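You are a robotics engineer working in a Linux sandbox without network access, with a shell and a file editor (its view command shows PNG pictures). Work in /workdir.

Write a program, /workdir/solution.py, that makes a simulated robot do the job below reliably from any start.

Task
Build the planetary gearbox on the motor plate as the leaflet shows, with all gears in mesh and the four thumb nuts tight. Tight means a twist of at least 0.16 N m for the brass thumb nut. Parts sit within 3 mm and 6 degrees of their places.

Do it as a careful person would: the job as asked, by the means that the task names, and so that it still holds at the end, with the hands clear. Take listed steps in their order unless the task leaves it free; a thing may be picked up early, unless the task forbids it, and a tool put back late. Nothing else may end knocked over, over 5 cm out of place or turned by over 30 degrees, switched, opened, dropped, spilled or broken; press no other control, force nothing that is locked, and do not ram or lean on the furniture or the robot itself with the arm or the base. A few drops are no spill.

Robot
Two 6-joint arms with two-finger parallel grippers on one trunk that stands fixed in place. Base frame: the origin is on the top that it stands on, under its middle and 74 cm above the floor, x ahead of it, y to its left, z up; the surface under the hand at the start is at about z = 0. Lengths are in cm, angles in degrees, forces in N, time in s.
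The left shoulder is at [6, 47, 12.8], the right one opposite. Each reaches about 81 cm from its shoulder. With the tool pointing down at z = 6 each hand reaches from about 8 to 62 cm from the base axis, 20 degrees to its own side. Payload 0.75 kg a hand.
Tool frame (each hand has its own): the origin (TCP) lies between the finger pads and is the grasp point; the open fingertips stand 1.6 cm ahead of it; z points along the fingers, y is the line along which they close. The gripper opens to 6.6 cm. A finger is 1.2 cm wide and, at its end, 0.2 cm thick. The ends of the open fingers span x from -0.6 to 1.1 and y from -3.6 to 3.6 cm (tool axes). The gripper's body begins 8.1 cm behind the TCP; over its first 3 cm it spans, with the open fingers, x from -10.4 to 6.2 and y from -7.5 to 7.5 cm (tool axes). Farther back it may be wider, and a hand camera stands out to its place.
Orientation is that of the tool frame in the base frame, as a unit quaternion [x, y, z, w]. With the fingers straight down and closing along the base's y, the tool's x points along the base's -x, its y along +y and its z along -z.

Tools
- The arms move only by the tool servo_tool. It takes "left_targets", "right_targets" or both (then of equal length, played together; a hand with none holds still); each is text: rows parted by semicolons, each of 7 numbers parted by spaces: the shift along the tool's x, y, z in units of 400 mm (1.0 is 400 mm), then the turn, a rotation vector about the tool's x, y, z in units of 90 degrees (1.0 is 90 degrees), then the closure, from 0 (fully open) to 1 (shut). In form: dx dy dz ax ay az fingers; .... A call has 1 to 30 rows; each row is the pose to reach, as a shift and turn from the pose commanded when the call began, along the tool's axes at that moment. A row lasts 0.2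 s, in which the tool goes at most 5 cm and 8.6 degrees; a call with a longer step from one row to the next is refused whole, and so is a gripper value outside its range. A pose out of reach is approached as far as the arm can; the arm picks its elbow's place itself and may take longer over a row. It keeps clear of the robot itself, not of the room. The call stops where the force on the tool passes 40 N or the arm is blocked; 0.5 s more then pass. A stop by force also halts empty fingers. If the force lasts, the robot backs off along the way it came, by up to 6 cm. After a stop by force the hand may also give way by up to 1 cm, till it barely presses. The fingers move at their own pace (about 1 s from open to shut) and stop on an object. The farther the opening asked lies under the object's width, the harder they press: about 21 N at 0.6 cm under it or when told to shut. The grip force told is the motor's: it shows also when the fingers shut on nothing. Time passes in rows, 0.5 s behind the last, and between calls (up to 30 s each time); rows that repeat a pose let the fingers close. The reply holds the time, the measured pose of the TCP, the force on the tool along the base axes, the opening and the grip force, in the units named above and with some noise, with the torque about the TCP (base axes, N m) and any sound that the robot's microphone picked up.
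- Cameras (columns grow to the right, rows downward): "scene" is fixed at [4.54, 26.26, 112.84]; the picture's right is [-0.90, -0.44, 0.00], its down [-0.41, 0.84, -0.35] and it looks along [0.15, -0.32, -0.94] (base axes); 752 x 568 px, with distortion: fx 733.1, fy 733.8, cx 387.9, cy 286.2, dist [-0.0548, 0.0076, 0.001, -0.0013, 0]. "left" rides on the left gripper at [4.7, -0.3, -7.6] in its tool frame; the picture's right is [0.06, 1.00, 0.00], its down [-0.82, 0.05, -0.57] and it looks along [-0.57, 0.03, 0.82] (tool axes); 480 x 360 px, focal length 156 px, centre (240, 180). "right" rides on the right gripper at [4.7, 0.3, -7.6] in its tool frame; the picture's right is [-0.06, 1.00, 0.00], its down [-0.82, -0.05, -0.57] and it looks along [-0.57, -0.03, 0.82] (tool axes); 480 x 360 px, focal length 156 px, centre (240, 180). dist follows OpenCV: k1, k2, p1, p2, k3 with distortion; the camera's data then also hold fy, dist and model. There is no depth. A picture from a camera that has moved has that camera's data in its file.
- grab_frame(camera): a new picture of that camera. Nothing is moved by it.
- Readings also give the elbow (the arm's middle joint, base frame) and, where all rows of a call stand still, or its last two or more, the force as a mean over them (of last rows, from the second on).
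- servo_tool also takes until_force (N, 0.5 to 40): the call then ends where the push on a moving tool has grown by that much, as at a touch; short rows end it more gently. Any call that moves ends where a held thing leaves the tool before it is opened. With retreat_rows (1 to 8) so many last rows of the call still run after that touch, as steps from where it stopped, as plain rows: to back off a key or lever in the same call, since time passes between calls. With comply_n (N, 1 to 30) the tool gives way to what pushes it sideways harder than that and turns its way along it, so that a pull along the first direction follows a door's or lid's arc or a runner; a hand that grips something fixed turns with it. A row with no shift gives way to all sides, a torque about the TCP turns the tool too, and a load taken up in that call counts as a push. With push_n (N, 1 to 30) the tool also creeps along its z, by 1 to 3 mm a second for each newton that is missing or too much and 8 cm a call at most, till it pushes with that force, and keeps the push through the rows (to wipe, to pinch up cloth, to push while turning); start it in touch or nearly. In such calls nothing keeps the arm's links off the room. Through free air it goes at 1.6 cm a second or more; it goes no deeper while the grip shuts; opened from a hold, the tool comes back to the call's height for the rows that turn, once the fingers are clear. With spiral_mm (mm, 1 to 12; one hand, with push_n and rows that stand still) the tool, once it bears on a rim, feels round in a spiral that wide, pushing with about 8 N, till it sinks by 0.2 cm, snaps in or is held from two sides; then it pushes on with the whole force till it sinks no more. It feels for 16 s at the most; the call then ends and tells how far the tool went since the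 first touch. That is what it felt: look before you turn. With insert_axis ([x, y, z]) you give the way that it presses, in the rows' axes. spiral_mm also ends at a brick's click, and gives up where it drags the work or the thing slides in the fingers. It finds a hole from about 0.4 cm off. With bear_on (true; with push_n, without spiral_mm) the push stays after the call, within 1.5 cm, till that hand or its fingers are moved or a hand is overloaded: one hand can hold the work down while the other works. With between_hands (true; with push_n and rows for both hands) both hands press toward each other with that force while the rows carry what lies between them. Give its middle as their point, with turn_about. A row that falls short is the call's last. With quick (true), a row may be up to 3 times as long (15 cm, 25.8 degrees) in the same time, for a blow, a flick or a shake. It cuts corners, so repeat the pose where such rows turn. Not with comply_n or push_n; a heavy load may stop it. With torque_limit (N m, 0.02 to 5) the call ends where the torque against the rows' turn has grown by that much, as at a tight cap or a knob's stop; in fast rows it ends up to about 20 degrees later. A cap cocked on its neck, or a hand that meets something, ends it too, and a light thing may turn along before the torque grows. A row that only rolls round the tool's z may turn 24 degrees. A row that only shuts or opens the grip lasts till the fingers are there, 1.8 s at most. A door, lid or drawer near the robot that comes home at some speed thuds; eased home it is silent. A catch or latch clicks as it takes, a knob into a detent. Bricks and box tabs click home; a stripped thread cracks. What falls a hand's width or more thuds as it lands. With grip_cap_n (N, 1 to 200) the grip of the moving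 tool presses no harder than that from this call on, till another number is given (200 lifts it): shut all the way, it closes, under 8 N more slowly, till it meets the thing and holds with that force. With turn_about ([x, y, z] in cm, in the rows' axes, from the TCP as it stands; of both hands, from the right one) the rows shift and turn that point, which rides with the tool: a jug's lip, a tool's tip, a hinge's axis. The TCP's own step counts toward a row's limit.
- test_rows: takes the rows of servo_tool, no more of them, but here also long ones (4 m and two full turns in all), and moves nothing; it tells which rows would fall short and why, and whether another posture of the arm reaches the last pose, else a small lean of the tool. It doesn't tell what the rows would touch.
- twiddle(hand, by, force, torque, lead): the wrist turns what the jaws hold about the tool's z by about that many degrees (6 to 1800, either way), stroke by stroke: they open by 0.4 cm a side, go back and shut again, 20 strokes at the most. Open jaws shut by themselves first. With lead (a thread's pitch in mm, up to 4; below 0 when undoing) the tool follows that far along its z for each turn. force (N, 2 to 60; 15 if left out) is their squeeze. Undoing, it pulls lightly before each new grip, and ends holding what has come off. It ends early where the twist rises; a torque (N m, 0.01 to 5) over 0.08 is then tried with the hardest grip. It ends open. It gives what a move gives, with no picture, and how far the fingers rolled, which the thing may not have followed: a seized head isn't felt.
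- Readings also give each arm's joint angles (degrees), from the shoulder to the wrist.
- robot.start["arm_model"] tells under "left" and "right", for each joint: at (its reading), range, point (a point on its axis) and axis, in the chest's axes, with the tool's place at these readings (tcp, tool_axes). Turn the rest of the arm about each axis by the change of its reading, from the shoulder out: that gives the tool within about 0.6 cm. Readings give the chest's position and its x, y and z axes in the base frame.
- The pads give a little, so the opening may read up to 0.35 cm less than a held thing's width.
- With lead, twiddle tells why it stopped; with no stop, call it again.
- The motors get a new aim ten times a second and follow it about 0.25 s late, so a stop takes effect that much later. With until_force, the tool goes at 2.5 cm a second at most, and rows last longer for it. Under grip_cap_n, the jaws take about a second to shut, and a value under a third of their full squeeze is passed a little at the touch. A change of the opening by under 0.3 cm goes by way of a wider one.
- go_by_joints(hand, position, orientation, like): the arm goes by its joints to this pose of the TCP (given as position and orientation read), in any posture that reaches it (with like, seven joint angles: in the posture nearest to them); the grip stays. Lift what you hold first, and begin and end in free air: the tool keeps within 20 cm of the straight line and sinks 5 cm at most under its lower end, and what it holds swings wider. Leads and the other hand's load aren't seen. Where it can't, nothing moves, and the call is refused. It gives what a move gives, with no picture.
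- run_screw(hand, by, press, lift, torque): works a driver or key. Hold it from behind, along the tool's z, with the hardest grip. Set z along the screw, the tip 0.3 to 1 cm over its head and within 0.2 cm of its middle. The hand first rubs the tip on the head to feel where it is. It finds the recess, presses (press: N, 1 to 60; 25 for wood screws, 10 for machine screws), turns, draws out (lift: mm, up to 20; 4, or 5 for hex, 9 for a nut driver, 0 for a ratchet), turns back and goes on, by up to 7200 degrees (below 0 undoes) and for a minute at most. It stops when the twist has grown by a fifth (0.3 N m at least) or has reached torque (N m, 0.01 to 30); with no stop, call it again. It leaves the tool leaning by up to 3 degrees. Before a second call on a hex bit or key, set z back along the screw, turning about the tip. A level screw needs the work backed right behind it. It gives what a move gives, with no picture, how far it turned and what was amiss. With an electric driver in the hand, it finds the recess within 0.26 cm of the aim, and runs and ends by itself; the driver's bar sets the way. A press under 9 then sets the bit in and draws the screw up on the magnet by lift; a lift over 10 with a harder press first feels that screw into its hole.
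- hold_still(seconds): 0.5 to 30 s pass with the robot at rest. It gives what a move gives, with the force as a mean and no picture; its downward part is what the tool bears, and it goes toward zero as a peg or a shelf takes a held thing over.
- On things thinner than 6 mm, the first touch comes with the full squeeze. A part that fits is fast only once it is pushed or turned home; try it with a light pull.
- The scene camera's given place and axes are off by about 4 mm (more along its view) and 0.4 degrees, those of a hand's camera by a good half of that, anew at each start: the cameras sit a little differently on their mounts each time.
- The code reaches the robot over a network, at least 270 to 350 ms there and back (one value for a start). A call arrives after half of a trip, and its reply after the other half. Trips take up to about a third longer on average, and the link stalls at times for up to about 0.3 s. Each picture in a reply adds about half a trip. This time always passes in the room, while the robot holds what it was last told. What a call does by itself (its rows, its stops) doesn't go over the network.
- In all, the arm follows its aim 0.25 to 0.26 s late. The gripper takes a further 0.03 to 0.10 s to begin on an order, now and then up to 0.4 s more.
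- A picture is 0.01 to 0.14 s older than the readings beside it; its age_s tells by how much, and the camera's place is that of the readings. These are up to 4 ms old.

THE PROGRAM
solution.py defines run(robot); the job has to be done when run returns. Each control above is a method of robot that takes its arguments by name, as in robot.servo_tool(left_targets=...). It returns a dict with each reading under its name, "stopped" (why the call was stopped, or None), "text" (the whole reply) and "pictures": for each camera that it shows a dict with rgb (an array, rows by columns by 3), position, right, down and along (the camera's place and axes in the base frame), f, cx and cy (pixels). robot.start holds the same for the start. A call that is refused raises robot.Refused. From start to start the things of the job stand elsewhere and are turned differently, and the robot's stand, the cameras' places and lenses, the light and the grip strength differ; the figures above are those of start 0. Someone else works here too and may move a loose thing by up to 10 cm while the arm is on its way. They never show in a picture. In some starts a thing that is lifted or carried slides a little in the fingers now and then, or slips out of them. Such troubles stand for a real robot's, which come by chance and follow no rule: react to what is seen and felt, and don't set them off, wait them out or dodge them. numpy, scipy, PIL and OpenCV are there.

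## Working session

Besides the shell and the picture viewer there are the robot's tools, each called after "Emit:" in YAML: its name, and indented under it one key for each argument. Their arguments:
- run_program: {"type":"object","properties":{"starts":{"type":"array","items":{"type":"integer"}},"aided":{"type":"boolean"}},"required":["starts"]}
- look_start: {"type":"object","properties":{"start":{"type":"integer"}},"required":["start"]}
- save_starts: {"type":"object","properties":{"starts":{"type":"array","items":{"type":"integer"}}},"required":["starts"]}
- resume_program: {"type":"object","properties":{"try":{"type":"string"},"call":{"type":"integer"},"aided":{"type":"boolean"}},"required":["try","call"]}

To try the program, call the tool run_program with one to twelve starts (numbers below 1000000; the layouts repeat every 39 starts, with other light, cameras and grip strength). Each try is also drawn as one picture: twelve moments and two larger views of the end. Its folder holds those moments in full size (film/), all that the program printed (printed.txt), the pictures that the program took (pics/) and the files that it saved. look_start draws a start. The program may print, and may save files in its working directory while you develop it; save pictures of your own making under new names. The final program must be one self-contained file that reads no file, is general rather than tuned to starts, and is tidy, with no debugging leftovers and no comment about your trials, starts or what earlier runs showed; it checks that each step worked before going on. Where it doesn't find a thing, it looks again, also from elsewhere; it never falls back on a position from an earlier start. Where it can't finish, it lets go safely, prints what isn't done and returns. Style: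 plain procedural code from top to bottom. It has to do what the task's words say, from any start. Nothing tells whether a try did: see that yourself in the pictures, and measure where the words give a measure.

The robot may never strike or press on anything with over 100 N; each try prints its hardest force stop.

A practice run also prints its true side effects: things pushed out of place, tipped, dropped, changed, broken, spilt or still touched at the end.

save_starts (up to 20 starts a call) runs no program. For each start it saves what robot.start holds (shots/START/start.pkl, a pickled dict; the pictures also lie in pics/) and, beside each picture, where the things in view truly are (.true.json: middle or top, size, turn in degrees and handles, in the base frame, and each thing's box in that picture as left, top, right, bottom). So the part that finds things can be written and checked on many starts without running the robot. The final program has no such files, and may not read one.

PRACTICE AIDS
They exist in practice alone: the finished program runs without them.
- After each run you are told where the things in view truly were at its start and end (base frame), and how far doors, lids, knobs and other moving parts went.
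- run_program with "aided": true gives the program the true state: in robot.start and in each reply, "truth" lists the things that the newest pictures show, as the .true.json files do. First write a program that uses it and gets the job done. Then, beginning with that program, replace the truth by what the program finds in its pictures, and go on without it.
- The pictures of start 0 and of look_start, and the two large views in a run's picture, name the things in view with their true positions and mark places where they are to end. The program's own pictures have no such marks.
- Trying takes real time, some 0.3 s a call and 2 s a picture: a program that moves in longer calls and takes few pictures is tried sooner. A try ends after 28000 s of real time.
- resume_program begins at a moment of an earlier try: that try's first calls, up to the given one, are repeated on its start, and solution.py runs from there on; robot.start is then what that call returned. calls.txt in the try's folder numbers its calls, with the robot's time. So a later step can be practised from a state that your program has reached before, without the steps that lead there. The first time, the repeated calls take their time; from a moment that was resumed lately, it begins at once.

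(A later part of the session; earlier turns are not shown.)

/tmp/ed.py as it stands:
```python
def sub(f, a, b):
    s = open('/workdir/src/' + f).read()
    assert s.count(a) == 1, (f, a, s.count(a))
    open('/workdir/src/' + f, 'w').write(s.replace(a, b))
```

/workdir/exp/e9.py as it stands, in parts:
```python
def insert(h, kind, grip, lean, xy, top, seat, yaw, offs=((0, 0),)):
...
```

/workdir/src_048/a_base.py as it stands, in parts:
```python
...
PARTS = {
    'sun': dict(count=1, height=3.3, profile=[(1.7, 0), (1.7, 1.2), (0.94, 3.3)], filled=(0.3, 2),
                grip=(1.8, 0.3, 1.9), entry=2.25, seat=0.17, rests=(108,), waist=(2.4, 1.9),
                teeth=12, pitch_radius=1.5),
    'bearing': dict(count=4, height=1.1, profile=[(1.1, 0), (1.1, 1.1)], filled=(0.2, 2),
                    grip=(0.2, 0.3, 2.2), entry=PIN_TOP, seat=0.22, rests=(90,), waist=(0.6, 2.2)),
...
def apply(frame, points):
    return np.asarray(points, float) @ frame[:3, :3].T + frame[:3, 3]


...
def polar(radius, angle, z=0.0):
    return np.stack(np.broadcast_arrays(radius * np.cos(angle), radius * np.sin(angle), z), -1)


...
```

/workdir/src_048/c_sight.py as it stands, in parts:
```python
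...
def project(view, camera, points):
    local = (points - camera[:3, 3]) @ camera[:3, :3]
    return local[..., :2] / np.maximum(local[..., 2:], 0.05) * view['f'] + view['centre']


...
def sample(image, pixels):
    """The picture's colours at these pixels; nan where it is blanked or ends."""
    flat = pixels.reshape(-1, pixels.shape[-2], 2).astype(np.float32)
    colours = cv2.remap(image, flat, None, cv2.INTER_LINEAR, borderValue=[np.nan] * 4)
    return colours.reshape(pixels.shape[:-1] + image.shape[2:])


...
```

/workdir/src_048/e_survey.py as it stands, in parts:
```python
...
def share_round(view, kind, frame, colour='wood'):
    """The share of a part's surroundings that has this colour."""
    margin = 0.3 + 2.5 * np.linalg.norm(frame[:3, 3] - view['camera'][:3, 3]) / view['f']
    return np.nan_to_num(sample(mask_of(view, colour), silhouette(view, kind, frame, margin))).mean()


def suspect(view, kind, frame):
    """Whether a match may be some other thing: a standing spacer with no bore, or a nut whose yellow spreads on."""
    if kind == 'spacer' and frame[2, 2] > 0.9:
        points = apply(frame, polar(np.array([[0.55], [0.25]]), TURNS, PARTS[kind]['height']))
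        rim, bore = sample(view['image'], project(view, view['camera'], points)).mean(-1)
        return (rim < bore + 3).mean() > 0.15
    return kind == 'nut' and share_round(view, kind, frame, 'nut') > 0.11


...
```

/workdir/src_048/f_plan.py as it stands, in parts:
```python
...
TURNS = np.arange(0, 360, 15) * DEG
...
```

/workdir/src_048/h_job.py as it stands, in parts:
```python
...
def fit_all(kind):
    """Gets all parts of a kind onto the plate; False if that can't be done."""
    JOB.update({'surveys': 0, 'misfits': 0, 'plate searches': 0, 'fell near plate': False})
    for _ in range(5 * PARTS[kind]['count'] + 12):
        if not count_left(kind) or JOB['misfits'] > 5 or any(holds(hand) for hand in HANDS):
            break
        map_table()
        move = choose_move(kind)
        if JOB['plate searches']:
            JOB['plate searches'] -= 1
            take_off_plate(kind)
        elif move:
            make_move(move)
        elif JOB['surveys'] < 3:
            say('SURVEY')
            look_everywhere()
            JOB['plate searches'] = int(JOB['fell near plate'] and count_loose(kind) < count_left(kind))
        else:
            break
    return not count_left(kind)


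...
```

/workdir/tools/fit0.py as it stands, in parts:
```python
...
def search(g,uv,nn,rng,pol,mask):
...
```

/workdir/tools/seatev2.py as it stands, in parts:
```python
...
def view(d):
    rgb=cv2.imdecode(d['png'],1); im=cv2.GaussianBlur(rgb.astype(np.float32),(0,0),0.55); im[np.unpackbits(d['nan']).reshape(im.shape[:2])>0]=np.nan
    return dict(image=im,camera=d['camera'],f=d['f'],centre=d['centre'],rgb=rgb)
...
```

View /workdir/view/a.png

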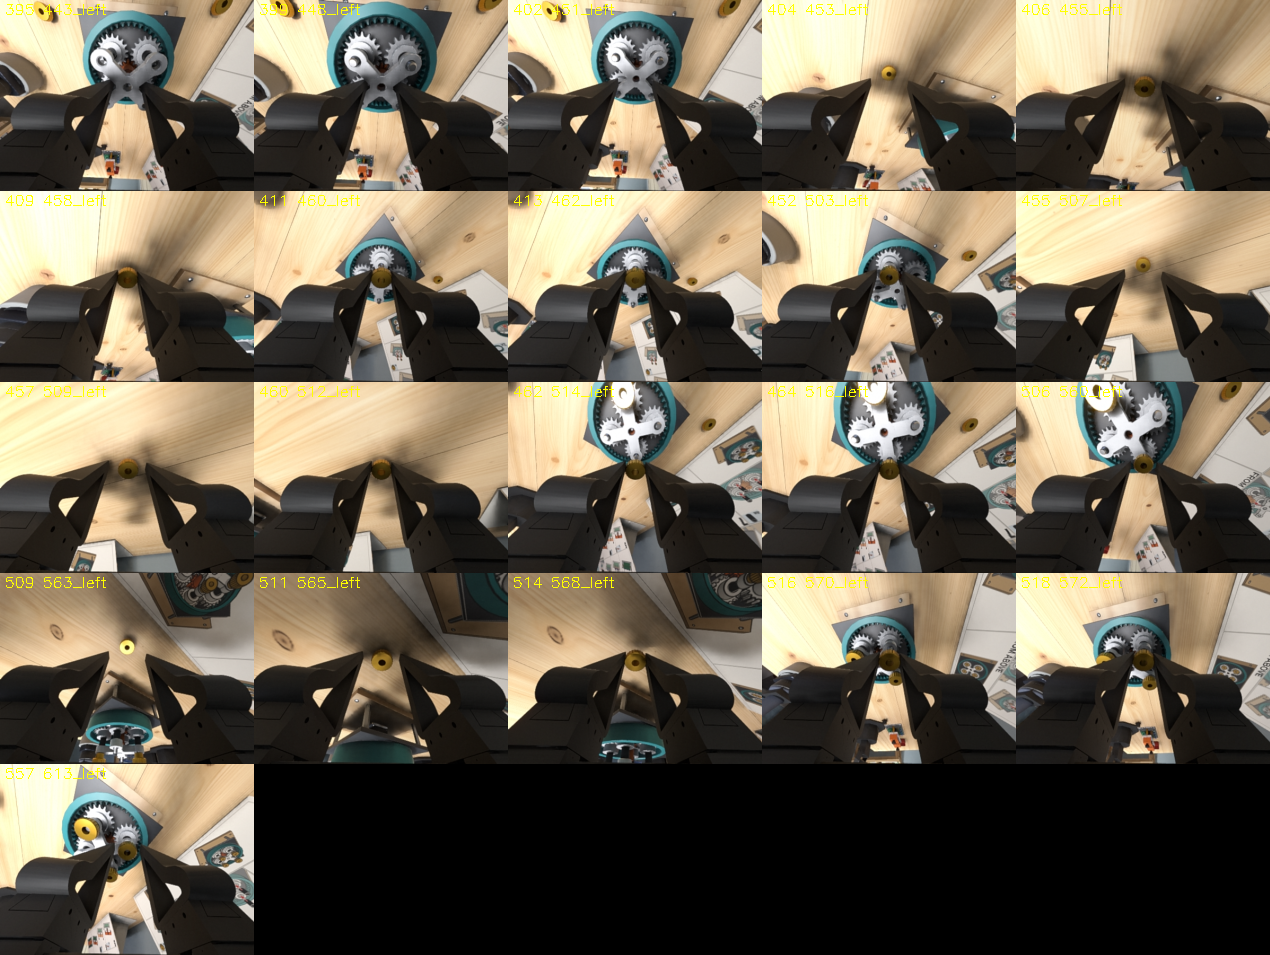

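```bash
cd /workdir && python - <<'E'
import sys; sys.path.insert(0,'/tmp')
from ed import sub
sub('src/e_survey.py','''    """Whether a match may be some other thing: a standing spacer with no bore, or a nut whose yellow spreads on."""
    if kind == 'spacer' and frame[2, 2] > 0.9:
        points = apply(frame, polar(np.array([[0.55], [0.25]]), TURNS, PARTS[kind]['height']))
        rim, bore = sample(view['image'], project(view, view['camera'], points)).mean(-1)
        return (rim < bore + 3).mean() > 0.15
    return kind == 'nut' and share_round(view, kind, frame, 'nut') > 0.11
''','''    """Whether a match may be some other thing: a nut or standing spacer whose colour spreads on, or with no bore."""
    spreads = share_round(view, kind, frame, kind) > 0.11
    if kind == 'spacer' and frame[2, 2] > 0.9:
        points = apply(frame, polar(np.array([[0.55], [0.25]]), TURNS, PARTS[kind]['height']))
        rim, bore = sample(view['image'], project(view, view['camera'], points)).mean(-1)
        return spreads or (rim < bore + 3).mean() > 0.15
    return spreads and kind == 'nut'
''')
sub('src/h_job.py',"range(5 * PARTS[kind]['count'] + 12)","range(6 * PARTS[kind]['count'] + 20)")
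E
grep -h "twists" runs/050*/trace.txt runs/048*/trace.txt | head -12; python - <<'E'
import re,glob,numpy as np
free=[];fin=[]
for f in glob.glob('/workdir/runs/04[78]*/trace.txt')+glob.glob('/workdir/runs/050*/trace.txt'):
    for t in open(f):
        m=re.search(r'stroke \S+ False .* tz (\S+)',t)
        if m: free.append(float(m.group(1)))
        m=re.search(r'twists \[(.*)\]',t)
        if m and len(m.group(1).split())>1: fin.append(float(m.group(1).split()[-2]))
print('free stroke twist',np.percentile(free,[1,50,99]),'final',len(fin),np.sort(fin)[:8],np.percentile(fin,[50,100]))
E
```

```text
 772    twists [0.06 0.1  0.14 0.16 0.19 0.23 0.28 0.35]
 828    twists [0.12 0.13 0.18 0.23 0.27 0.3 ]
 879    twists [0.23 0.28 0.29]
 945    twists [0.22 0.29 0.34]
 458    twists [0.1  0.2  0.21 0.26 0.29]
 514    twists [0.01 0.17 0.2  0.22 0.26 0.28]
 567    twists [0.11 0.15 0.15 0.27 0.27]
 650    twists [0.13 0.15 0.16 0.22 0.22 0.28 0.32]
 445    twists [0.22 0.24 0.3  0.31]
 497    twists [0.19 0.25 0.27]
 552    twists [0.13 0.2  0.24 0.27 0.28]
 606    twists [0.2  0.23 0.25 0.3  0.32]
free stroke twist [-0.02  0.03  0.08] final 100 [0.22 0.23 0.24 0.25 0.25 0.25 0.25 0.25] [0.27 0.31]Traceback (most recent call last):
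  File "<stdin>", line 3, in <module>
  File "/tmp/ed.py", line 2, in sub
    s = open('/workdir/src/' + f).read()
        ~~~~^^^^^^^^^^^^^^^^^^^^^
FileNotFoundError: [Errno 2] No such file or directory: '/workdir/src/src/e_survey.py'
```

```bash
cd /workdir && python - <<'E'
import sys; sys.path.insert(0,'/tmp')
from ed import sub
sub('e_survey.py','''    """Whether a match may be some other thing: a standing spacer with no bore, or a nut whose yellow spreads on."""
    if kind == 'spacer' and frame[2, 2] > 0.9:
        points = apply(frame, polar(np.array([[0.55], [0.25]]), TURNS, PARTS[kind]['height']))
        rim, bore = sample(view['image'], project(view, view['camera'], points)).mean(-1)
        return (rim < bore + 3).mean() > 0.15
    return kind == 'nut' and share_round(view, kind, frame, 'nut') > 0.11
''','''    """Whether a match may be some other thing: its colour spreads beyond it, or as a spacer it shows no bore."""
    spreads = share_round(view, kind, frame, kind) > 0.11
    if kind == 'spacer' and frame[2, 2] > 0.9:
        points = apply(frame, polar(np.array([[0.55], [0.25]]), TURNS, PARTS[kind]['height']))
        rim, bore = sample(view['image'], project(view, view['camera'], points)).mean(-1)
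        return spreads or (rim < bore + 3).mean() > 0.15
    return spreads and kind == 'nut'
''')
sub('h_job.py',"range(5 * PARTS[kind]['count'] + 12)","range(6 * PARTS[kind]['count'] + 20)")
E
./final.sh && python tools/lint.py && diff solution.py solution_049.py; python tools/replay.py 050_start174 048_start151 048_start157 2>&1 | tail -5
```

```text
1892 solution.py
keys once ['down', 'along', 'point', 'chest position', 'stopped', 'out of reach', 'rgb', 'cx', 'cy', 'fy', 's view where the arm', 's edges lie on the picture', 's pose in the tool', 'ij', 's frame the gearbox doesn', 't there as listed or isn', 's foot is off its seat', 'torque']
long []
804,805c804
<     """Whether a match may be some other thing: its colour spreads beyond it, or as a spacer it shows no bore."""
<     spreads = share_round(view, kind, frame, kind) > 0.11
---
>     """Whether a match may be some other thing: a standing spacer with no bore, or a nut whose yellow spreads on."""
809,810c808,809
<         return spreads or (rim < bore + 3).mean() > 0.15
<     return spreads and kind == 'nut'
---
>         return (rim < bore + 3).mean() > 0.15
>     return kind == 'nut' and share_round(view, kind, frame, 'nut') > 0.11
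1849c1848
<     for _ in range(6 * PARTS[kind]['count'] + 20):
---
>     for _ in range(5 * PARTS[kind]['count'] + 12):
050_start174 same 656 of 656 53
The gearbox is built and its four nuts are tight.
048_start151 same 611 of 611 59
The gearbox is built and its four nuts are tight.
048_start157 same 622 of 622 49
```

```bash
cd /workdir && cat src/g_start.py | grep -vE '^\s*say\('; grep -n "#" solution.py | grep -v "# ------" | cut -c1-150
```

```text
# ---------------------------------------------------------------- getting to know the table

# Where each hand looks from: heading and distance from its shoulder, and lean.
SURVEY = ((30, 19, 10), (10, 19, -12), (-20, 19, 10), (-45, 19, -12), (-70, 19, 10), (-100, 19, -12),
          (-85, 46, 10), (-45, 46, 10), (-5, 46, 10), (35, 46, 10))

# Where it looks at the plate from: how far back, how high, yaw and lean.
PLATE_VIEWS = ((0, 19, 0, 0), (1, 16, 70, 0), (1, 16, -70, 0), (3, 16, 0, 20), (12, 24, 0, 0),
               (2, 18, 35, -10), (2, 18, -35, 10))


def outward(hand):
    return 1 if hand == 'left' else -1


def parking(hand):
    return stance_pose(hand, [outward(hand) * 5 * DEG, 22, 24, 0, 0])


def park(hand):
    want_opening(hand, FULL_OPENING)
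    travel(hand, parking(hand))


def blank_arms(view):
    """Blanks the parked arms in a picture of the scene camera."""
    for hand in HANDS:
        tool = parking(hand)
        joints = [ARM[hand]['shoulder'], elbow_of(hand, inverse(hand, tool)), apply(tool, -UP * WRIST_TO_TCP)]
        for link in (joints[:2], joints[1:]):
            cover(view, view['camera'], np.concatenate([joint + grid([-5, 5], [-5, 5], [-5, 5]) for joint in link]))
        cover(view, view['camera'], apply(tool, np.r_[gripper_points(FULL_OPENING), BODY - 8 * UP]))


def take_turn(hand):
    """Gets the other hand out of this one's way."""
    if JOB['busy'] not in (None, hand):
        park(JOB['busy'])
    JOB['busy'] = hand


def survey(turn=0):
    """Pictures of the whole table from both hands and, with the hands drawn back, from the scene camera."""
    views = []
    for hand in HANDS:
        take_turn(hand)
        want_opening(hand, FULL_OPENING)
        for heading, distance, lean in SURVEY:
            travel(hand, stance_pose(hand, [outward(hand) * heading * DEG, distance, 29, turn * DEG, lean * DEG]))
            views.append(look(hand))
    take_turn(None)
    return views + [plain_view('scene', JOB['robot'].grab_frame(camera='scene')['pictures']['scene'])]


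def plate_viewpoint(hand, back, z, yaw, lean):
    """A pose that looks at the plate from this far back, or from farther and higher if the arm is too short."""
    offset = JOB['plate'][:2] - ARM[hand]['shoulder'][:2]
    for short in np.arange(0, 40, 0.5):
        far = min(short / 10, 1)
        slant = np.clip(np.arctan2(back + short + 7, z + 6 * far) - 20 * DEG, lean * DEG, 40 * DEG)
        tool = stance_pose(hand, [np.arctan2(offset[1], offset[0]), np.hypot(*offset) - back - short, z + 6 * far,
                                  yaw * (1 - 0.6 * far) * DEG, slant])
        if span(hand, tool) < LONGEST_SPAN - 1:
            break
    return tool


def learn_arm(hand):
    """Looks at the plate from several sides to find the arm's errors; gives the pictures."""
    take_turn(hand)
    views, count = [], 0
    for viewpoint in PLATE_VIEWS:
        travel(hand, plate_viewpoint(hand, *viewpoint))
        views.append(look(hand))
        place = spot_plate(views[-1], JOB['plate'], (8, 8))[0]
        fit = fit_plate(views[-1], invert(plate_frame(place)) @ views[-1]['camera'], (12, 8, 4, 2, 2),
                        np.r_[[0.08] * 3, [1.5] * 3] / (1 + (count > 0)))
        if fit['sides'] >= 3 and fit['share'] > 0.68:
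            note_sighting(views[-1], fit)
            calibrate()
            count += 1
        if count == 5:
            break
    if count >= 3:
        JOB['placers'].append(hand)
    return views


def get_ready():
    """Finds the plate, the arms' errors, the parts and what stands in the way; False if the plate isn't found."""
    for hand in HANDS:
        seat_camera(hand, [JOB['robot'].start['pictures'][hand]])
        park(hand)
    for turn in (0, 40):
        views = survey(turn)
        learn_wood(views)
        guesses = [spot_plate(view, [30, 5], (17, 45)) for view in views]
        JOB['plate'] = JOB['plate guess'] = max(guesses, key=lambda guess: guess[1])[0]
        for hand in HANDS:
            if np.hypot(*(JOB['plate'] - ARM[hand]['shoulder'])[:2]) < 69:
                views += learn_arm(hand)
        if JOB['placers']:
            break
        JOB['sightings'].clear()
    else:
        return False
    scene, (guess, _) = views[2 * len(SURVEY)], guesses[-1]
    JOB['scene shift'] = (JOB['plate'] - guess) * [1, 1, 0] * (np.hypot(*(JOB['plate'] - guess)[:2]) < 3)
    scene['camera'] = shifted(scene['camera'], JOB['scene shift'])
    for name in sorted(HANDS + ('scene',), key=lambda name: (name not in JOB['placers'], name != 'scene')):
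        own = [view for view in views if view['name'] == name]
        if name in HANDS and name not in JOB['placers']:
            calibrate_on_parts(name, [place_view(view) for view in own])
        for view in own:
            note_parts(view if view is scene else place_view(view))
    blank_arms(scene)
    JOB['bare'] = bare_table(views)
    return True
10:# The arm and its gripper.
12:FOOT_RADIUS, FOOT_TOP = 11.3, 8.9  # the robot keeps its hands out of this space round each arm's foot
23:# The motor plate on its board; the pins' top is measured from the plate.
27:# The parts, in the leaflet's order.
28:# profile: radii and heights. filled: the share of its outline that has its colour.
29:# grip: the fingertips' height, the place along the pads, the width.
30:# entry and seat: the heights of its foot over the plate where it begins to go in, and where it ends.
31:# rests: the tilts, in degrees, in which it may lie after a fall. waist: the height and width at which it is then taken.
51:# What is known of each arm, and of the table and the job, as the work goes on.
145:# An arm's errors: six joint offsets, four sags under weight, the stand's tilt and shift, the camera's seat.
389:# The changes of colour that an edge may show. Brass is less blue than wood, but more so where it mirrors a lamp.
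571:# A part in any pose. tint: how its surroundings differ from it in colour; top and foot: the circles on its faces;
572:# fallen and stray: how well its outline has to fit before it counts as fallen over, or as lying on the gearbox.
609:        edges[0][edges[0][:, 2] == top, 6:] = ANY  # its glossy rim may be lighter than a shadow behind it
715:BLOWN = 246  # a pixel with this much blue has lost its colour
716:FAINT, SURE = 0.12, 1.2  # the evidence from which a listed part is worth a look, and from which it counts as found
970:# To stand a fallen part up: the end from which the hand comes, its lean, and how far it can then swing.
973:# Points on the gripper's body and its camera, in the tool's frame.
1223:# Where each hand looks from: heading and distance from its shoulder, and lean.
1227:# Where it looks at the plate from: how far back, how high, yaw and lean.
1578:SNUG, TIGHT = 0.13, 0.16  # N m
```

```bash
cd /workdir && cp solution.py solution_053.py && cp -r src src_053
```

```text
(no output)
```

Emit:
run_program:
  starts: [177,178,179,180,181,182,183,184,185,186,187,188]

```text
start 177: the program ran to its end; ended at 1219 s after 608 calls; force stops 0; side effects: none; picture: runs/053_start177/film.png
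truly, at the start (base frame, cm): sun gear middle [45.7, -0.3, 1.7], turned 98.0 degrees; planet bearing middle [46.2, -29.1, 0.6], turned 81.0 degrees; planet gear middle [40.7, -21.2, 1.2], turned -174.0 degrees; pin spacer middle [30.1, -14.8, 1.3], turned 51.0 degrees; planet bearing middle [17.3, -11.8, 0.6], turned 37.0 degrees; planet gear middle [23.8, -5.9, 1.2], turned 25.0 degrees; pin spacer middle [37.4, -9.1, 1.3], turned 13.0 degrees; planet bearing middle [30.4, -9.4, 0.6], turned 163.0 degrees; planet gear middle [16.7, 2.7, 1.2], turned 27.0 degrees; pin spacer middle [31.5, -5.4, 1.3], turned -50.0 degrees; planet bearing middle [25.1, 20.9, 0.6], turned 70.0 degrees; planet gear middle [23.2, -25.8, 1.2], turned 130.0 degrees; pin spacer middle [42.7, -16.0, 1.3], turned -123.0 degrees; ring gear middle [6.4, 22.4, 1.2], turned -134.0 degrees; cross brace middle [45.4, 51.8, 0.5], turned -121.0 degrees; brass thumb nut middle [43.9, 33.9, 0.9], turned -55.0 degrees
truly, at the end (base frame, cm): sun gear middle [33.5, 10.0, 7.6], turned 68.0 degrees; planet gear middle [30.9, 7.4, 7.1], turned -160.0 degrees; planet gear middle [30.9, 12.6, 7.1], turned 50.0 degrees; pin spacer middle [30.8, 12.7, 8.4], turned 8.0 degrees; planet gear middle [36.1, 7.5, 7.1], turned 52.0 degrees; pin spacer middle [30.9, 7.4, 8.4], turned -48.0 degrees; planet gear middle [36.1, 12.7, 7.1], turned 102.0 degrees; pin spacer middle [36.2, 7.4, 8.4], turned -100.0 degrees; ring gear middle [33.5, 10.1, 7.0], turned -117.0 degrees; cross brace middle [33.5, 10.0, 10.2], turned 135.0 degrees; brass thumb nut middle [30.8, 12.7, 11.5], turned -75.0 degrees; brass thumb nut middle [30.8, 7.4, 11.5], turned -180.0 degrees; brass thumb nut middle [36.1, 12.7, 11.5], turned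 -47.0 degrees; brass thumb nut middle [36.1, 7.4, 11.5], turned -66.0 degrees; clamp nut middle [27.0, -44.0, 8.4], turned -90.0 degrees; fan guard middle [27.0, -52.0, 6.2], turned -90.0 degrees
The gearbox is built and its four nuts are tight.

start 178: the program ran to its end; ended at 1318 s after 678 calls; force stops 1, the hardest at 40 N; side effects: none; picture: runs/053_start178/film.png
truly, at the start (base frame, cm): sun gear middle [50.8, -4.5, 1.7], turned -57.0 degrees; planet bearing middle [49.2, -12.3, 0.6], turned -172.0 degrees; planet gear middle [21.4, 10.2, 1.2], turned 98.0 degrees; pin spacer middle [15.4, 5.5, 1.3], turned -146.0 degrees; planet bearing middle [33.2, -11.6, 0.6], turned 113.0 degrees; planet gear middle [42.6, -1.8, 1.2], turned 71.0 degrees; pin spacer middle [33.8, -6.8, 1.3], turned -136.0 degrees; planet bearing middle [40.8, -8.5, 0.6], turned 48.0 degrees; planet gear middle [40.3, -23.7, 1.2], turned 72.0 degrees; pin spacer middle [43.4, 5.0, 1.3], turned -103.0 degrees; planet bearing middle [15.0, 11.2, 0.6], turned 136.0 degrees; planet gear middle [34.8, 1.0, 1.2], turned 106.0 degrees; pin spacer middle [24.3, -7.7, 1.3], turned 143.0 degrees; ring gear middle [11.6, 28.5, 1.2], turned 148.0 degrees; cross brace middle [34.4, 37.5, 0.5], turned 15.0 degrees; brass thumb nut middle [16.5, 56.7, 0.9], turned -37.0 degrees
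truly, at the end (base frame, cm): sun gear middle [33.5, 20.0, 7.6], turned -71.0 degrees; planet gear middle [36.2, 17.4, 7.1], turned 164.0 degrees; planet gear middle [36.1, 22.7, 7.1], turned -7.0 degrees; pin spacer middle [30.9, 17.4, 8.4], turned -112.0 degrees; planet gear middle [30.9, 17.4, 7.1], turned 74.0 degrees; pin spacer middle [30.8, 22.7, 8.4], turned -102.0 degrees; planet gear middle [30.8, 22.6, 7.1], turned 103.0 degrees; pin spacer middle [36.2, 22.7, 8.4], turned 168.0 degrees; ring gear middle [33.5, 20.0, 7.0], turned 158.0 degrees; cross brace middle [33.5, 20.1, 10.2], turned -45.0 degrees; brass thumb nut middle [30.8, 17.4, 11.5], turned -127.0 degrees; brass thumb nut middle [30.8, 22.7, 11.5], turned -143.0 degrees; brass thumb nut middle [36.1, 22.7, 11.5], turned 107.0 degrees; brass thumb nut middle [36.1, 17.4, 11.5], turned 41.0 degrees; clamp nut middle [27.0, -50.0, 8.4], turned -90.0 degrees; fan guard middle [27.0, -42.0, 6.2], turned -90.0 degrees
The gearbox is built and its four nuts are tight.

start 179: the program ran to its end; ended at 1504 s after 734 calls; force stops 0; side effects: none; picture: runs/053_start179/film.png
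truly, at the start (base frame, cm): sun gear middle [30.9, -17.4, 1.7], turned -70.0 degrees; planet bearing middle [42.0, -5.2, 0.6], turned 127.0 degrees; planet gear middle [21.6, 24.7, 1.2], turned 128.0 degrees; pin spacer middle [11.9, 0.6, 1.3], turned -111.0 degrees; planet bearing middle [21.5, -8.4, 0.6], turned -18.0 degrees; planet gear middle [18.7, 10.6, 1.2], turned 37.0 degrees; pin spacer middle [54.6, -8.6, 1.3], turned 178.0 degrees; planet bearing middle [30.4, -5.0, 0.6], turned -47.0 degrees; planet gear middle [36.2, -1.5, 1.2], turned 93.0 degrees; pin spacer middle [36.1, 5.2, 1.3], turned 173.0 degrees; planet bearing middle [45.5, 15.3, 0.6], turned 72.0 degrees; planet gear middle [60.8, -12.2, 1.2], turned -19.0 degrees; pin spacer middle [54.9, -2.3, 1.3], turned -48.0 degrees; ring gear middle [34.1, 44.9, 1.2], turned -86.0 degrees; cross brace middle [28.9, 59.9, 0.5], turned -2.0 degrees; brass thumb nut middle [48.8, 54.2, 0.9], turned -152.0 degrees
truly, at the end (base frame, cm): sun gear middle [33.5, 20.0, 7.6], turned 14.0 degrees; planet gear middle [36.1, 22.7, 7.1], turned -43.0 degrees; planet gear middle [36.2, 17.4, 7.1], turned 67.0 degrees; pin spacer middle [36.1, 17.4, 8.4], turned -114.0 degrees; planet gear middle [30.8, 22.6, 7.1], turned 106.0 degrees; pin spacer middle [30.8, 17.4, 8.4], turned -178.0 degrees; planet gear middle [30.9, 17.3, 7.1], turned 38.0 degrees; pin spacer middle [30.9, 22.7, 8.4], turned -24.0 degrees; ring gear middle [33.6, 20.0, 7.0], turned -96.0 degrees; cross brace middle [33.5, 20.0, 10.2], turned -45.0 degrees; brass thumb nut middle [30.8, 22.7, 11.5], turned 162.0 degrees; brass thumb nut middle [36.2, 17.3, 11.5], turned -100.0 degrees; brass thumb nut middle [36.2, 22.7, 11.5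], turned -18.0 degrees; brass thumb nut middle [30.8, 17.3, 11.5], turned 98.0 degrees; clamp nut middle [27.0, -50.0, 8.4], turned -90.0 degrees; fan guard middle [27.0, -42.0, 6.2], turned -90.0 degrees
The gearbox is built and its four nuts are tight.

start 180: the program ran to its end; ended at 1273 s after 627 calls; force stops 0; side effects: none; picture: runs/053_start180/film.png
truly, at the start (base frame, cm): sun gear middle [46.4, 6.2, 1.7], turned -123.0 degrees; planet bearing middle [48.1, -16.4, 0.6], turned 150.0 degrees; planet gear middle [28.2, -18.8, 1.2], turned -63.0 degrees; pin spacer middle [41.6, -36.5, 1.3], turned 77.0 degrees; planet bearing middle [40.6, -17.2, 0.6], turned 135.0 degrees; planet gear middle [17.5, 3.7, 1.2], turned 37.0 degrees; pin spacer middle [41.0, -26.3, 1.3], turned 68.0 degrees; planet bearing middle [46.9, -8.9, 0.6], turned 27.0 degrees; planet gear middle [30.5, -32.5, 1.2], turned -109.0 degrees; pin spacer middle [51.3, -25.4, 1.3], turned 160.0 degrees; planet bearing middle [8.8, -21.6, 0.6], turned -84.0 degrees; planet gear middle [19.5, -8.6, 1.2], turned 24.0 degrees; pin spacer middle [61.5, -28.5, 1.3], turned 68.0 degrees; ring gear middle [25.6, 21.3, 1.2], turned -64.0 degrees; cross brace middle [29.6, 37.4, 0.5], turned -2.0 degrees; brass thumb nut middle [46.2, 28.1, 0.9], turned 18.0 degrees
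truly, at the end (base frame, cm): sun gear middle [33.5, 0.0, 7.6], turned -151.0 degrees; planet gear middle [30.9, -2.7, 7.1], turned -74.0 degrees; planet gear middle [30.9, 2.6, 7.1], turned 76.0 degrees; planet gear middle [36.2, -2.6, 7.1], turned -3.0 degrees; planet gear middle [36.1, 2.7, 7.1], turned -32.0 degrees; ring gear middle [33.5, 0.0, 7.0], turned -85.0 degrees; cross brace middle [33.5, 0.0, 10.2], turned -45.0 degrees; brass thumb nut middle [36.2, 2.7, 11.5], turned -53.0 degrees; brass thumb nut middle [36.2, -2.7, 11.5], turned -145.0 degrees; brass thumb nut middle [30.8, -2.7, 11.5], turned 154.0 degrees; brass thumb nut middle [30.8, 2.7, 11.5], turned 8.0 degrees; clamp nut middle [27.0, -54.0, 8.4], turned -90.0 degrees; fan guard middle [27.0, -62.0, 6.2], turned -90.0 degrees; cooling fan middle [27.0, -62.0, 5.9], turned -90.0 degrees; burnt stepper driver middle [23.5, -44.5, 1.2], turned -76.0 degrees; fan deck middle [27.0, -62.0, 4.8], turned -90.0 degrees
The gearbox is built and its four nuts are tight.

start 181: the program ran to its end; ended at 1374 s after 696 calls; force stops 1, the hardest at 40 N; side effects: none; picture: runs/053_start181/film.png
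truly, at the start (base frame, cm): sun gear middle [66.6, -27.2, 1.7], turned -92.0 degrees; planet bearing middle [42.0, -46.2, 0.6], turned 83.0 degrees; planet gear middle [20.8, 0.9, 1.2], turned 96.0 degrees; pin spacer middle [27.3, -20.8, 1.3], turned -174.0 degrees; planet bearing middle [19.6, -37.1, 0.6], turned 175.0 degrees; planet gear middle [21.1, -30.4, 1.2], turned 28.0 degrees; pin spacer middle [19.7, -15.8, 1.3], turned -10.0 degrees; planet bearing middle [39.9, -40.9, 0.6], turned 66.0 degrees; planet gear middle [39.1, -22.3, 1.2], turned 43.0 degrees; pin spacer middle [33.5, -31.1, 1.3], turned 17.0 degrees; planet bearing middle [12.4, -36.1, 0.6], turned 85.0 degrees; planet gear middle [32.2, -46.9, 1.2], turned -38.0 degrees; pin spacer middle [47.3, -29.0, 1.3], turned -62.0 degrees; ring gear middle [18.0, 13.7, 1.2], turned -170.0 degrees; cross brace middle [50.3, 28.8, 0.5], turned -12.0 degrees; brass thumb nut middle [46.1, 9.3, 0.9], turned -59.0 degrees
truly, at the end (base frame, cm): sun gear middle [33.5, -5.0, 7.6], turned -72.0 degrees; planet gear middle [36.2, -7.5, 7.1], turned -153.0 degrees; planet gear middle [30.9, -7.7, 7.1], turned 16.0 degrees; planet gear middle [36.2, -2.5, 7.1], turned 28.0 degrees; planet gear middle [30.9, -2.3, 7.1], turned 59.0 degrees; ring gear middle [33.4, -5.0, 7.0], turned -117.0 degrees; cross brace middle [33.5, -5.0, 10.2], turned -45.0 degrees; brass thumb nut middle [36.2, -7.7, 11.5], turned -11.0 degrees; brass thumb nut middle [30.8, -7.7, 11.5], turned -85.0 degrees; brass thumb nut middle [30.8, -2.3, 11.5], turned -114.0 degrees; brass thumb nut middle [36.2, -2.3, 11.5], turned -3.0 degrees; clamp nut middle [27.0, -59.0, 8.4], turned -90.0 degrees; burnt stepper driver middle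 [23.5, -49.5, 1.2], turned -76.0 degrees; gear motor middle [23.5, 49.0, 0.9], turned -70.0 degrees; fan guard middle [27.0, -67.0, 6.2], turned -90.0 degrees; cooling fan middle [27.0, -67.0, 5.9], turned -90.0 degrees
The gearbox is built and its four nuts are tight.

start 182: the program ran to its end; ended at 1330 s after 664 calls; force stops 0; side effects: none; picture: runs/053_start182/film.png
truly, at the start (base frame, cm): sun gear middle [45.6, -4.6, 1.7], turned 69.0 degrees; planet bearing middle [16.9, -7.1, 0.6], turned -102.0 degrees; planet gear middle [22.2, -32.3, 1.2], turned -65.0 degrees; pin spacer middle [48.7, -42.9, 1.3], turned 26.0 degrees; planet bearing middle [23.8, -46.2, 0.6], turned -129.0 degrees; planet gear middle [39.2, -38.8, 1.2], turned -104.0 degrees; pin spacer middle [17.6, -24.3, 1.3], turned 137.0 degrees; planet bearing middle [25.6, -41.0, 0.6], turned 84.0 degrees; planet gear middle [15.4, -0.7, 1.2], turned 66.0 degrees; pin spacer middle [14.6, -28.7, 1.3], turned -132.0 degrees; planet bearing middle [41.3, -24.4, 0.6], turned 28.0 degrees; planet gear middle [31.7, -25.1, 1.2], turned -168.0 degrees; pin spacer middle [24.4, -23.8, 1.3], turned 166.0 degrees; ring gear middle [32.0, 12.0, 1.2], turned -56.0 degrees; cross brace middle [56.6, 20.8, 0.5], turned 79.0 degrees; brass thumb nut middle [13.7, 28.5, 0.9], turned 107.0 degrees
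truly, at the end (base frame, cm): sun gear middle [33.5, -10.0, 7.6], turned 125.0 degrees; planet gear middle [36.1, -7.3, 7.1], turned -58.0 degrees; planet gear middle [30.8, -7.4, 7.1], turned -7.0 degrees; planet gear middle [36.1, -12.6, 7.1], turned 114.0 degrees; planet gear middle [30.9, -12.7, 7.1], turned -158.0 degrees; ring gear middle [33.5, -10.0, 7.0], turned -116.0 degrees; cross brace middle [33.5, -10.0, 10.2], turned -135.0 degrees; brass thumb nut middle [36.2, -12.6, 11.5], turned 67.0 degrees; brass thumb nut middle [30.9, -7.3, 11.5], turned 103.0 degrees; brass thumb nut middle [30.9, -12.6, 11.5], turned -149.0 degrees; brass thumb nut middle [36.2, -7.3, 11.5], turned 22.0 degrees; clamp nut middle [27.0, -64.0, 8.4], turned -90.0 degrees; burnt stepper driver middle [23.5, -54.5, 1.2], turned -76.0 degrees; gear motor middle [23.5, 44.0, 0.9], turned -70.0 degrees; teal kit box right lid wing middle [30.7, 54.6, 0.2], turned to 0.0 degrees (shut 90.0, open 0.0); teal kit box right back ear middle [22.0, 53.6, 0.2], turned to 0.0 degrees (shut 90.0, open 0.0)
truly, parts that move: teal kit box right lid wing turns from 90 (shut) to 0 (open) degrees: 0 at the start, 0 to 0 on the way, 0 at the end; teal kit box right back ear turns from 90 (shut) to 0 (open) degrees: 0 at the start, 0 to 0 on the way, 0 at the end
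The gearbox is built and its four nuts are tight.

start 183: the program ran to its end; ended at 1246 s after 591 calls; force stops 0; side effects: none; picture: runs/053_start183/film.png
truly, at the start (base frame, cm): sun gear middle [45.7, -0.6, 1.7], turned -19.0 degrees; planet bearing middle [27.2, -19.7, 0.6], turned -55.0 degrees; planet gear middle [38.9, -17.4, 1.2], turned -90.0 degrees; pin spacer middle [23.1, 1.9, 1.3], turned -68.0 degrees; planet bearing middle [45.0, 8.9, 0.6], turned 103.0 degrees; planet gear middle [18.5, 9.3, 1.2], turned -84.0 degrees; pin spacer middle [18.1, 0.4, 1.3], turned -64.0 degrees; planet bearing middle [15.7, -35.5, 0.6], turned -26.0 degrees; planet gear middle [9.2, -16.8, 1.2], turned 172.0 degrees; pin spacer middle [1.2, -15.2, 1.3], turned 107.0 degrees; planet bearing middle [50.3, 18.1, 0.6], turned -9.0 degrees; planet gear middle [41.4, -27.1, 1.2], turned 71.0 degrees; pin spacer middle [17.4, -19.2, 1.3], turned 67.0 degrees; ring gear middle [22.7, 23.5, 1.2], turned 29.0 degrees; cross brace middle [40.7, 23.6, 0.5], turned 125.0 degrees; brass thumb nut middle [27.6, 40.5, 0.9], turned -94.0 degrees
truly, at the end (base frame, cm): sun gear middle [33.5, 5.0, 7.6], turned 70.0 degrees; planet gear middle [36.1, 2.4, 7.1], turned -31.0 degrees; planet gear middle [30.9, 7.6, 7.1], turned -72.0 degrees; pin spacer middle [30.9, 7.7, 8.4], turned -36.0 degrees; planet gear middle [36.1, 7.6, 7.1], turned 137.0 degrees; pin spacer middle [36.1, 2.3, 8.4], turned 126.0 degrees; planet gear middle [30.9, 2.3, 7.1], turned 81.0 degrees; ring gear middle [33.6, 4.9, 7.0], turned 9.0 degrees; cross brace middle [33.5, 5.0, 10.2], turned 45.0 degrees; brass thumb nut middle [30.8, 2.3, 11.5], turned -152.0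 degrees; brass thumb nut middle [30.8, 7.7, 11.5], turned -116.0 degrees; brass thumb nut middle [36.2, 2.3, 11.5], turned -156.0 degrees; brass thumb nut middle [36.2, 7.7, 11.5], turned 131.0 degrees; clamp nut middle [27.0, -49.0, 8.4], turned -90.0 degrees; fan guard middle [27.0, -57.0, 6.2], turned -90.0 degrees; cooling fan middle [27.0, -57.0, 5.9], turned -90.0 degrees
The gearbox is built and its four nuts are tight.

start 184: the program ran to its end; ended at 1295 s after 650 calls; force stops 0; side effects: none; picture: runs/053_start184/film.png
truly, at the start (base frame, cm): sun gear middle [35.7, -37.5, 1.7], turned -100.0 degrees; planet bearing middle [15.5, -2.5, 0.6], turned 140.0 degrees; planet gear middle [41.0, -24.8, 1.2], turned 104.0 degrees; pin spacer middle [24.5, -35.6, 1.3], turned -178.0 degrees; planet bearing middle [17.4, -9.0, 0.6], turned 78.0 degrees; planet gear middle [32.3, -47.5, 1.2], turned -59.0 degrees; pin spacer middle [46.5, -18.1, 1.3], turned -99.0 degrees; planet bearing middle [48.5, -3.6, 0.6], turned -19.0 degrees; planet gear middle [25.4, -21.3, 1.2], turned 136.0 degrees; pin spacer middle [16.7, -31.4, 1.3], turned 83.0 degrees; planet bearing middle [48.1, -37.7, 0.6], turned -168.0 degrees; planet gear middle [45.7, -12.3, 1.2], turned 78.0 degrees; pin spacer middle [48.6, -26.6, 1.3], turned 60.0 degrees; ring gear middle [23.3, 16.7, 1.2], turned -101.0 degrees; cross brace middle [43.8, 20.7, 0.5], turned 179.0 degrees; brass thumb nut middle [34.8, 35.9, 0.9], turned 163.0 degrees
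truly, at the end (base frame, cm): sun gear middle [33.5, -5.0, 7.6], turned -29.0 degrees; planet gear middle [36.2, -7.6, 7.1], turned -162.0 degrees; planet gear middle [36.1, -2.3, 7.1], turned -56.0 degrees; planet gear middle [30.9, -7.6, 7.1], turned 126.0 degrees; planet gear middle [30.9, -2.4, 7.1], turned -127.0 degrees; ring gear middle [33.6, -4.9, 7.0], turned 155.0 degrees; cross brace middle [33.5, -5.0, 10.2], turned 135.0 degrees; brass thumb nut middle [36.2, -2.3, 11.5], turned 111.0 degrees; brass thumb nut middle [30.8, -7.7, 11.5], turned 28.0 degrees; brass thumb nut middle [30.8, -2.3, 11.5], turned -23.0 degrees; brass thumb nut middle [36.2, -7.7, 11.5], turned 123.0 degrees; clamp nut middle [27.0, -59.0, 8.4], turned -90.0 degrees; burnt stepper driver middle [23.5, -49.5, 1.2], turned -76.0 degrees; gear motor middle [23.5, 49.0, 0.9], turned -70.0 degrees; fan guard middle [27.0, -67.0, 6.2], turned -90.0 degrees; cooling fan middle [27.0, -67.0, 5.9], turned -90.0 degrees
The gearbox is built and its four nuts are tight.

start 185: the program ran to its end; ended at 1225 s after 617 calls; force stops 0; side effects: none; picture: runs/053_start185/film.png
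truly, at the start (base frame, cm): sun gear middle [14.1, -23.5, 1.7], turned 65.0 degrees; planet bearing middle [19.4, -19.5, 0.6], turned 177.0 degrees; planet gear middle [46.8, -29.8, 1.2], turned 97.0 degrees; pin spacer middle [32.9, -44.6, 1.3], turned 0.0 degrees; planet bearing middle [9.7, -12.8, 0.6], turned -53.0 degrees; planet gear middle [43.2, -39.4, 1.2], turned 102.0 degrees; pin spacer middle [38.9, -33.9, 1.3], turned -32.0 degrees; planet bearing middle [18.9, -43.9, 0.6], turned -166.0 degrees; planet gear middle [22.1, -36.2, 1.2], turned -170.0 degrees; pin spacer middle [29.9, -24.5, 1.3], turned -21.0 degrees; planet bearing middle [46.8, -3.3, 0.6], turned 136.0 degrees; planet gear middle [30.7, -39.0, 1.2], turned -77.0 degrees; pin spacer middle [38.6, -29.1, 1.3], turned -116.0 degrees; ring gear middle [16.7, 27.0, 1.2], turned 0.0 degrees; cross brace middle [34.3, 20.3, 0.5], turned -64.0 degrees; brass thumb nut middle [14.2, 1.3, 0.9], turned -87.0 degrees
truly, at the end (base frame, cm): sun gear middle [33.5, -10.0, 7.6], turned 83.0 degrees; planet gear middle [36.2, -12.6, 7.1], turned 62.0 degrees; planet gear middle [36.1, -7.4, 7.1], turned 129.0 degrees; planet gear middle [30.9, -7.4, 7.1], turned -79.0 degrees; planet gear middle [30.9, -12.7, 7.1], turned -47.0 degrees; ring gear middle [33.6, -10.1, 7.0], turned 44.0 degrees; cross brace middle [33.5, -10.0, 10.2], turned -45.0 degrees; brass thumb nut middle [36.2, -12.6, 11.5], turned -24.0 degrees; brass thumb nut middle [30.9, -12.6, 11.5], turned 157.0 degrees; brass thumb nut middle [36.2, -7.3, 11.5], turned 24.0 degrees; brass thumb nut middle [30.9, -7.3, 11.5], turned 168.0 degrees; clamp nut middle [27.0, -64.0, 8.4], turned -90.0 degrees; burnt stepper driver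 middle [23.5, -54.5, 1.2], turned -76.0 degrees; gear motor middle [23.5, 44.0, 0.9], turned -70.0 degrees; teal kit box right lid wing middle [30.7, 54.6, 0.2], turned to 0.0 degrees (shut 90.0, open 0.0); teal kit box right back ear middle [22.0, 53.6, 0.2], turned to 0.0 degrees (shut 90.0, open 0.0)
truly, parts that move: teal kit box right lid wing turns from 90 (shut) to 0 (open) degrees: 0 at the start, 0 to 0 on the way, 0 at the end; teal kit box right back ear turns from 90 (shut) to 0 (open) degrees: 0 at the start, 0 to 0 on the way, 0 at the end
The gearbox is built and its four nuts are tight.

start 186: the program ran to its end; ended at 1235 s after 602 calls; force stops 0; side effects: none; picture: runs/053_start186/film.png
truly, at the start (base frame, cm): sun gear middle [51.4, -29.9, 1.7], turned -144.0 degrees; planet bearing middle [32.8, -35.1, 0.6], turned 67.0 degrees; planet gear middle [15.6, -7.7, 1.2], turned 94.0 degrees; pin spacer middle [32.1, -13.9, 1.3], turned -107.0 degrees; planet bearing middle [21.8, -12.9, 0.6], turned -114.0 degrees; planet gear middle [37.0, -21.8, 1.2], turned -85.0 degrees; pin spacer middle [13.4, -14.9, 1.3], turned -151.0 degrees; planet bearing middle [38.8, -14.1, 0.6], turned 23.0 degrees; planet gear middle [22.2, -25.0, 1.2], turned 92.0 degrees; pin spacer middle [43.8, -15.7, 1.3], turned -146.0 degrees; planet bearing middle [44.4, -30.8, 0.6], turned -153.0 degrees; planet gear middle [61.8, -27.9, 1.2], turned 95.0 degrees; pin spacer middle [46.5, -26.3, 1.3], turned 81.0 degrees; ring gear middle [26.0, 21.2, 1.2], turned -86.0 degrees; cross brace middle [43.6, 27.7, 0.5], turned 102.0 degrees; brass thumb nut middle [28.0, 39.3, 0.9], turned 34.0 degrees
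truly, at the end (base frame, cm): sun gear middle [33.5, 0.0, 7.6], turned -71.0 degrees; planet gear middle [30.8, 2.6, 7.1], turned 125.0 degrees; planet gear middle [36.1, -2.6, 7.1], turned -138.0 degrees; planet gear middle [30.9, -2.6, 7.1], turned 91.0 degrees; planet gear middle [36.1, 2.7, 7.1], turned -65.0 degrees; pin spacer middle [36.2, 2.7, 8.4], turned 123.0 degrees; ring gear middle [33.4, 0.0, 7.0], turned -113.0 degrees; cross brace middle [33.5, 0.0, 10.2], turned 45.0 degrees; brass thumb nut middle [36.2, 2.7, 11.5], turned -47.0 degrees; brass thumb nut middle [30.8, 2.7, 11.5], turned 5.0 degrees; brass thumb nut middle [36.2, -2.7, 11.5], turned 160.0 degrees; brass thumb nut middle [30.8, -2.7, 11.5], turned -68.0 degrees; clamp nut middle [27.0, -54.0, 8.4], turned -90.0 degrees; fan guard middle [27.0, -62.0, 6.2], turned -90.0 degrees; cooling fan middle [27.0, -62.0, 5.9], turned -90.0 degrees; burnt stepper driver middle [23.5, -44.5, 1.2], turned -76.0 degrees
The gearbox is built and its four nuts are tight.

start 187: the program ran to its end; ended at 1391 s after 684 calls; force stops 0; side effects: none; picture: runs/053_start187/film.png
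truly, at the start (base frame, cm): sun gear middle [39.2, -25.8, 1.7], turned 25.0 degrees; planet bearing middle [22.8, -8.4, 0.6], turned 141.0 degrees; planet gear middle [10.7, 8.6, 1.2], turned -155.0 degrees; pin spacer middle [39.4, -21.0, 1.3], turned -56.0 degrees; planet bearing middle [45.4, 2.0, 0.6], turned -73.0 degrees; planet gear middle [26.7, -16.2, 1.2], turned -121.0 degrees; pin spacer middle [6.2, -20.9, 1.3], turned 96.0 degrees; planet bearing middle [46.0, -15.2, 0.6], turned -172.0 degrees; planet gear middle [13.6, -6.8, 1.2], turned 77.0 degrees; pin spacer middle [39.9, -1.4, 1.3], turned -178.0 degrees; planet bearing middle [39.7, 16.9, 0.6], turned 52.0 degrees; planet gear middle [54.2, -24.0, 1.2], turned -74.0 degrees; pin spacer middle [10.5, -21.7, 1.3], turned 40.0 degrees; ring gear middle [21.5, 25.1, 1.2], turned -98.0 degrees; cross brace middle [47.2, 39.8, 0.5], turned -94.0 degrees; brass thumb nut middle [31.3, 49.3, 0.9], turned -60.0 degrees
truly, at the end (base frame, cm): sun gear middle [28.5, 5.0, 7.6], turned 89.0 degrees; planet gear middle [25.9, 2.4, 7.1], turned 168.0 degrees; pin spacer middle [31.1, 7.7, 8.4], turned -35.0 degrees; planet gear middle [25.8, 7.6, 7.1], turned 97.0 degrees; planet gear middle [31.2, 2.5, 7.1], turned 119.0 degrees; planet gear middle [31.1, 7.7, 7.1], turned -153.0 degrees; ring gear middle [28.5, 5.1, 7.0], turned -122.0 degrees; cross brace middle [28.5, 5.1, 10.2], turned -135.0 degrees; brass thumb nut middle [31.2, 2.4, 11.5], turned -126.0 degrees; brass thumb nut middle [25.8, 2.4, 11.5], turned 142.0 degrees; brass thumb nut middle [25.8, 7.7, 11.5], turned 151.0 degrees; brass thumb nut middle [31.1, 7.7, 11.5], turned -49.0 degrees; clamp nut middle [22.0, -49.0, 8.4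], turned -90.0 degrees; fan guard middle [22.0, -57.0, 6.2], turned -90.0 degrees; cooling fan middle [22.0, -57.0, 5.9], turned -90.0 degrees; fan deck middle [22.0, -57.0, 4.8], turned -90.0 degrees
truly, parts that move: teal kit box right lid wing turns from 90 (shut) to 0 (open) degrees: 0 at the start, 0 to 0 on the way, 0 at the end; teal kit box right back ear turns from 90 (shut) to 0 (open) degrees: 0 at the start, 0 to 0 on the way, 0 at the end; teal kit box right side turns from 90 (shut) to 0 (open) degrees: 0 at the start, 0 to 0 on the way, 0 at the end; teal kit box lid turns from 90 (shut) to 0 (open) degrees: -0 at the start, -0 to -0 on the way, -0 at the end
The gearbox is built and its four nuts are tight.

start 188: the program ran to its end; ended at 1300 s after 619 calls; force stops 0; side effects: none; picture: runs/053_start188/film.png
truly, at the start (base frame, cm): sun gear middle [25.9, -17.5, 1.7], turned 170.0 degrees; planet bearing middle [34.4, -22.8, 0.6], turned -170.0 degrees; planet gear middle [33.8, -7.4, 1.2], turned 15.0 degrees; pin spacer middle [23.3, -4.9, 1.3], turned -76.0 degrees; planet bearing middle [52.2, -15.3, 0.6], turned -171.0 degrees; planet gear middle [17.3, -3.6, 1.2], turned 75.0 degrees; pin spacer middle [34.6, -18.5, 1.3], turned 118.0 degrees; planet bearing middle [7.2, 12.8, 0.6], turned -74.0 degrees; planet gear middle [39.2, 0.3, 1.2], turned -178.0 degrees; planet bearing middle [44.5, 10.2, 0.6], turned 77.0 degrees; planet gear middle [42.4, 16.3, 1.2], turned 80.0 degrees; pin spacer middle [17.1, 2.9, 1.3], turned -160.0 degrees; ring gear middle [20.7, 33.9, 1.2], turned -83.0 degrees; cross brace middle [38.7, 30.8, 0.5], turned -33.0 degrees; brass thumb nut middle [19.9, 49.2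, 0.9], turned -134.0 degrees; brass thumb nut middle [29.2, 45.6, 0.9], turned 69.0 degrees
truly, at the end (base frame, cm): sun gear middle [28.5, 10.0, 7.6], turned -178.0 degrees; planet gear middle [31.1, 12.7, 7.1], turned -34.0 degrees; planet gear middle [31.2, 7.5, 7.1], turned 116.0 degrees; planet gear middle [25.8, 12.6, 7.1], turned -166.0 degrees; pin spacer middle [31.1, 12.7, 8.4], turned -145.0 degrees; planet gear middle [25.9, 7.4, 7.1], turned 5.0 degrees; ring gear middle [28.5, 10.1, 7.0], turned -108.0 degrees; cross brace middle [28.5, 10.0, 10.2], turned -45.0 degrees; brass thumb nut middle [25.8, 7.4, 11.5], turned 169.0 degrees; brass thumb nut middle [31.1, 7.4, 11.5], turned 21.0 degrees; brass thumb nut middle [31.1, 12.7, 11.5], turned 140.0 degrees; brass thumb nut middle [25.8, 12.7, 11.5], turned -88.0 degrees; clamp nut middle [22.0, -44.0, 8.4], turned -90.0 degrees; fan guard middle [22.0, -52.0, 6.2], turned -90.0 degrees; cooling fan middle [22.0, -52.0, 5.9], turned -90.0 degrees; clamp nut middle [22.0, -60.0, 8.4], turned -90.0 degrees
The gearbox is built and its four nuts are tight.
```

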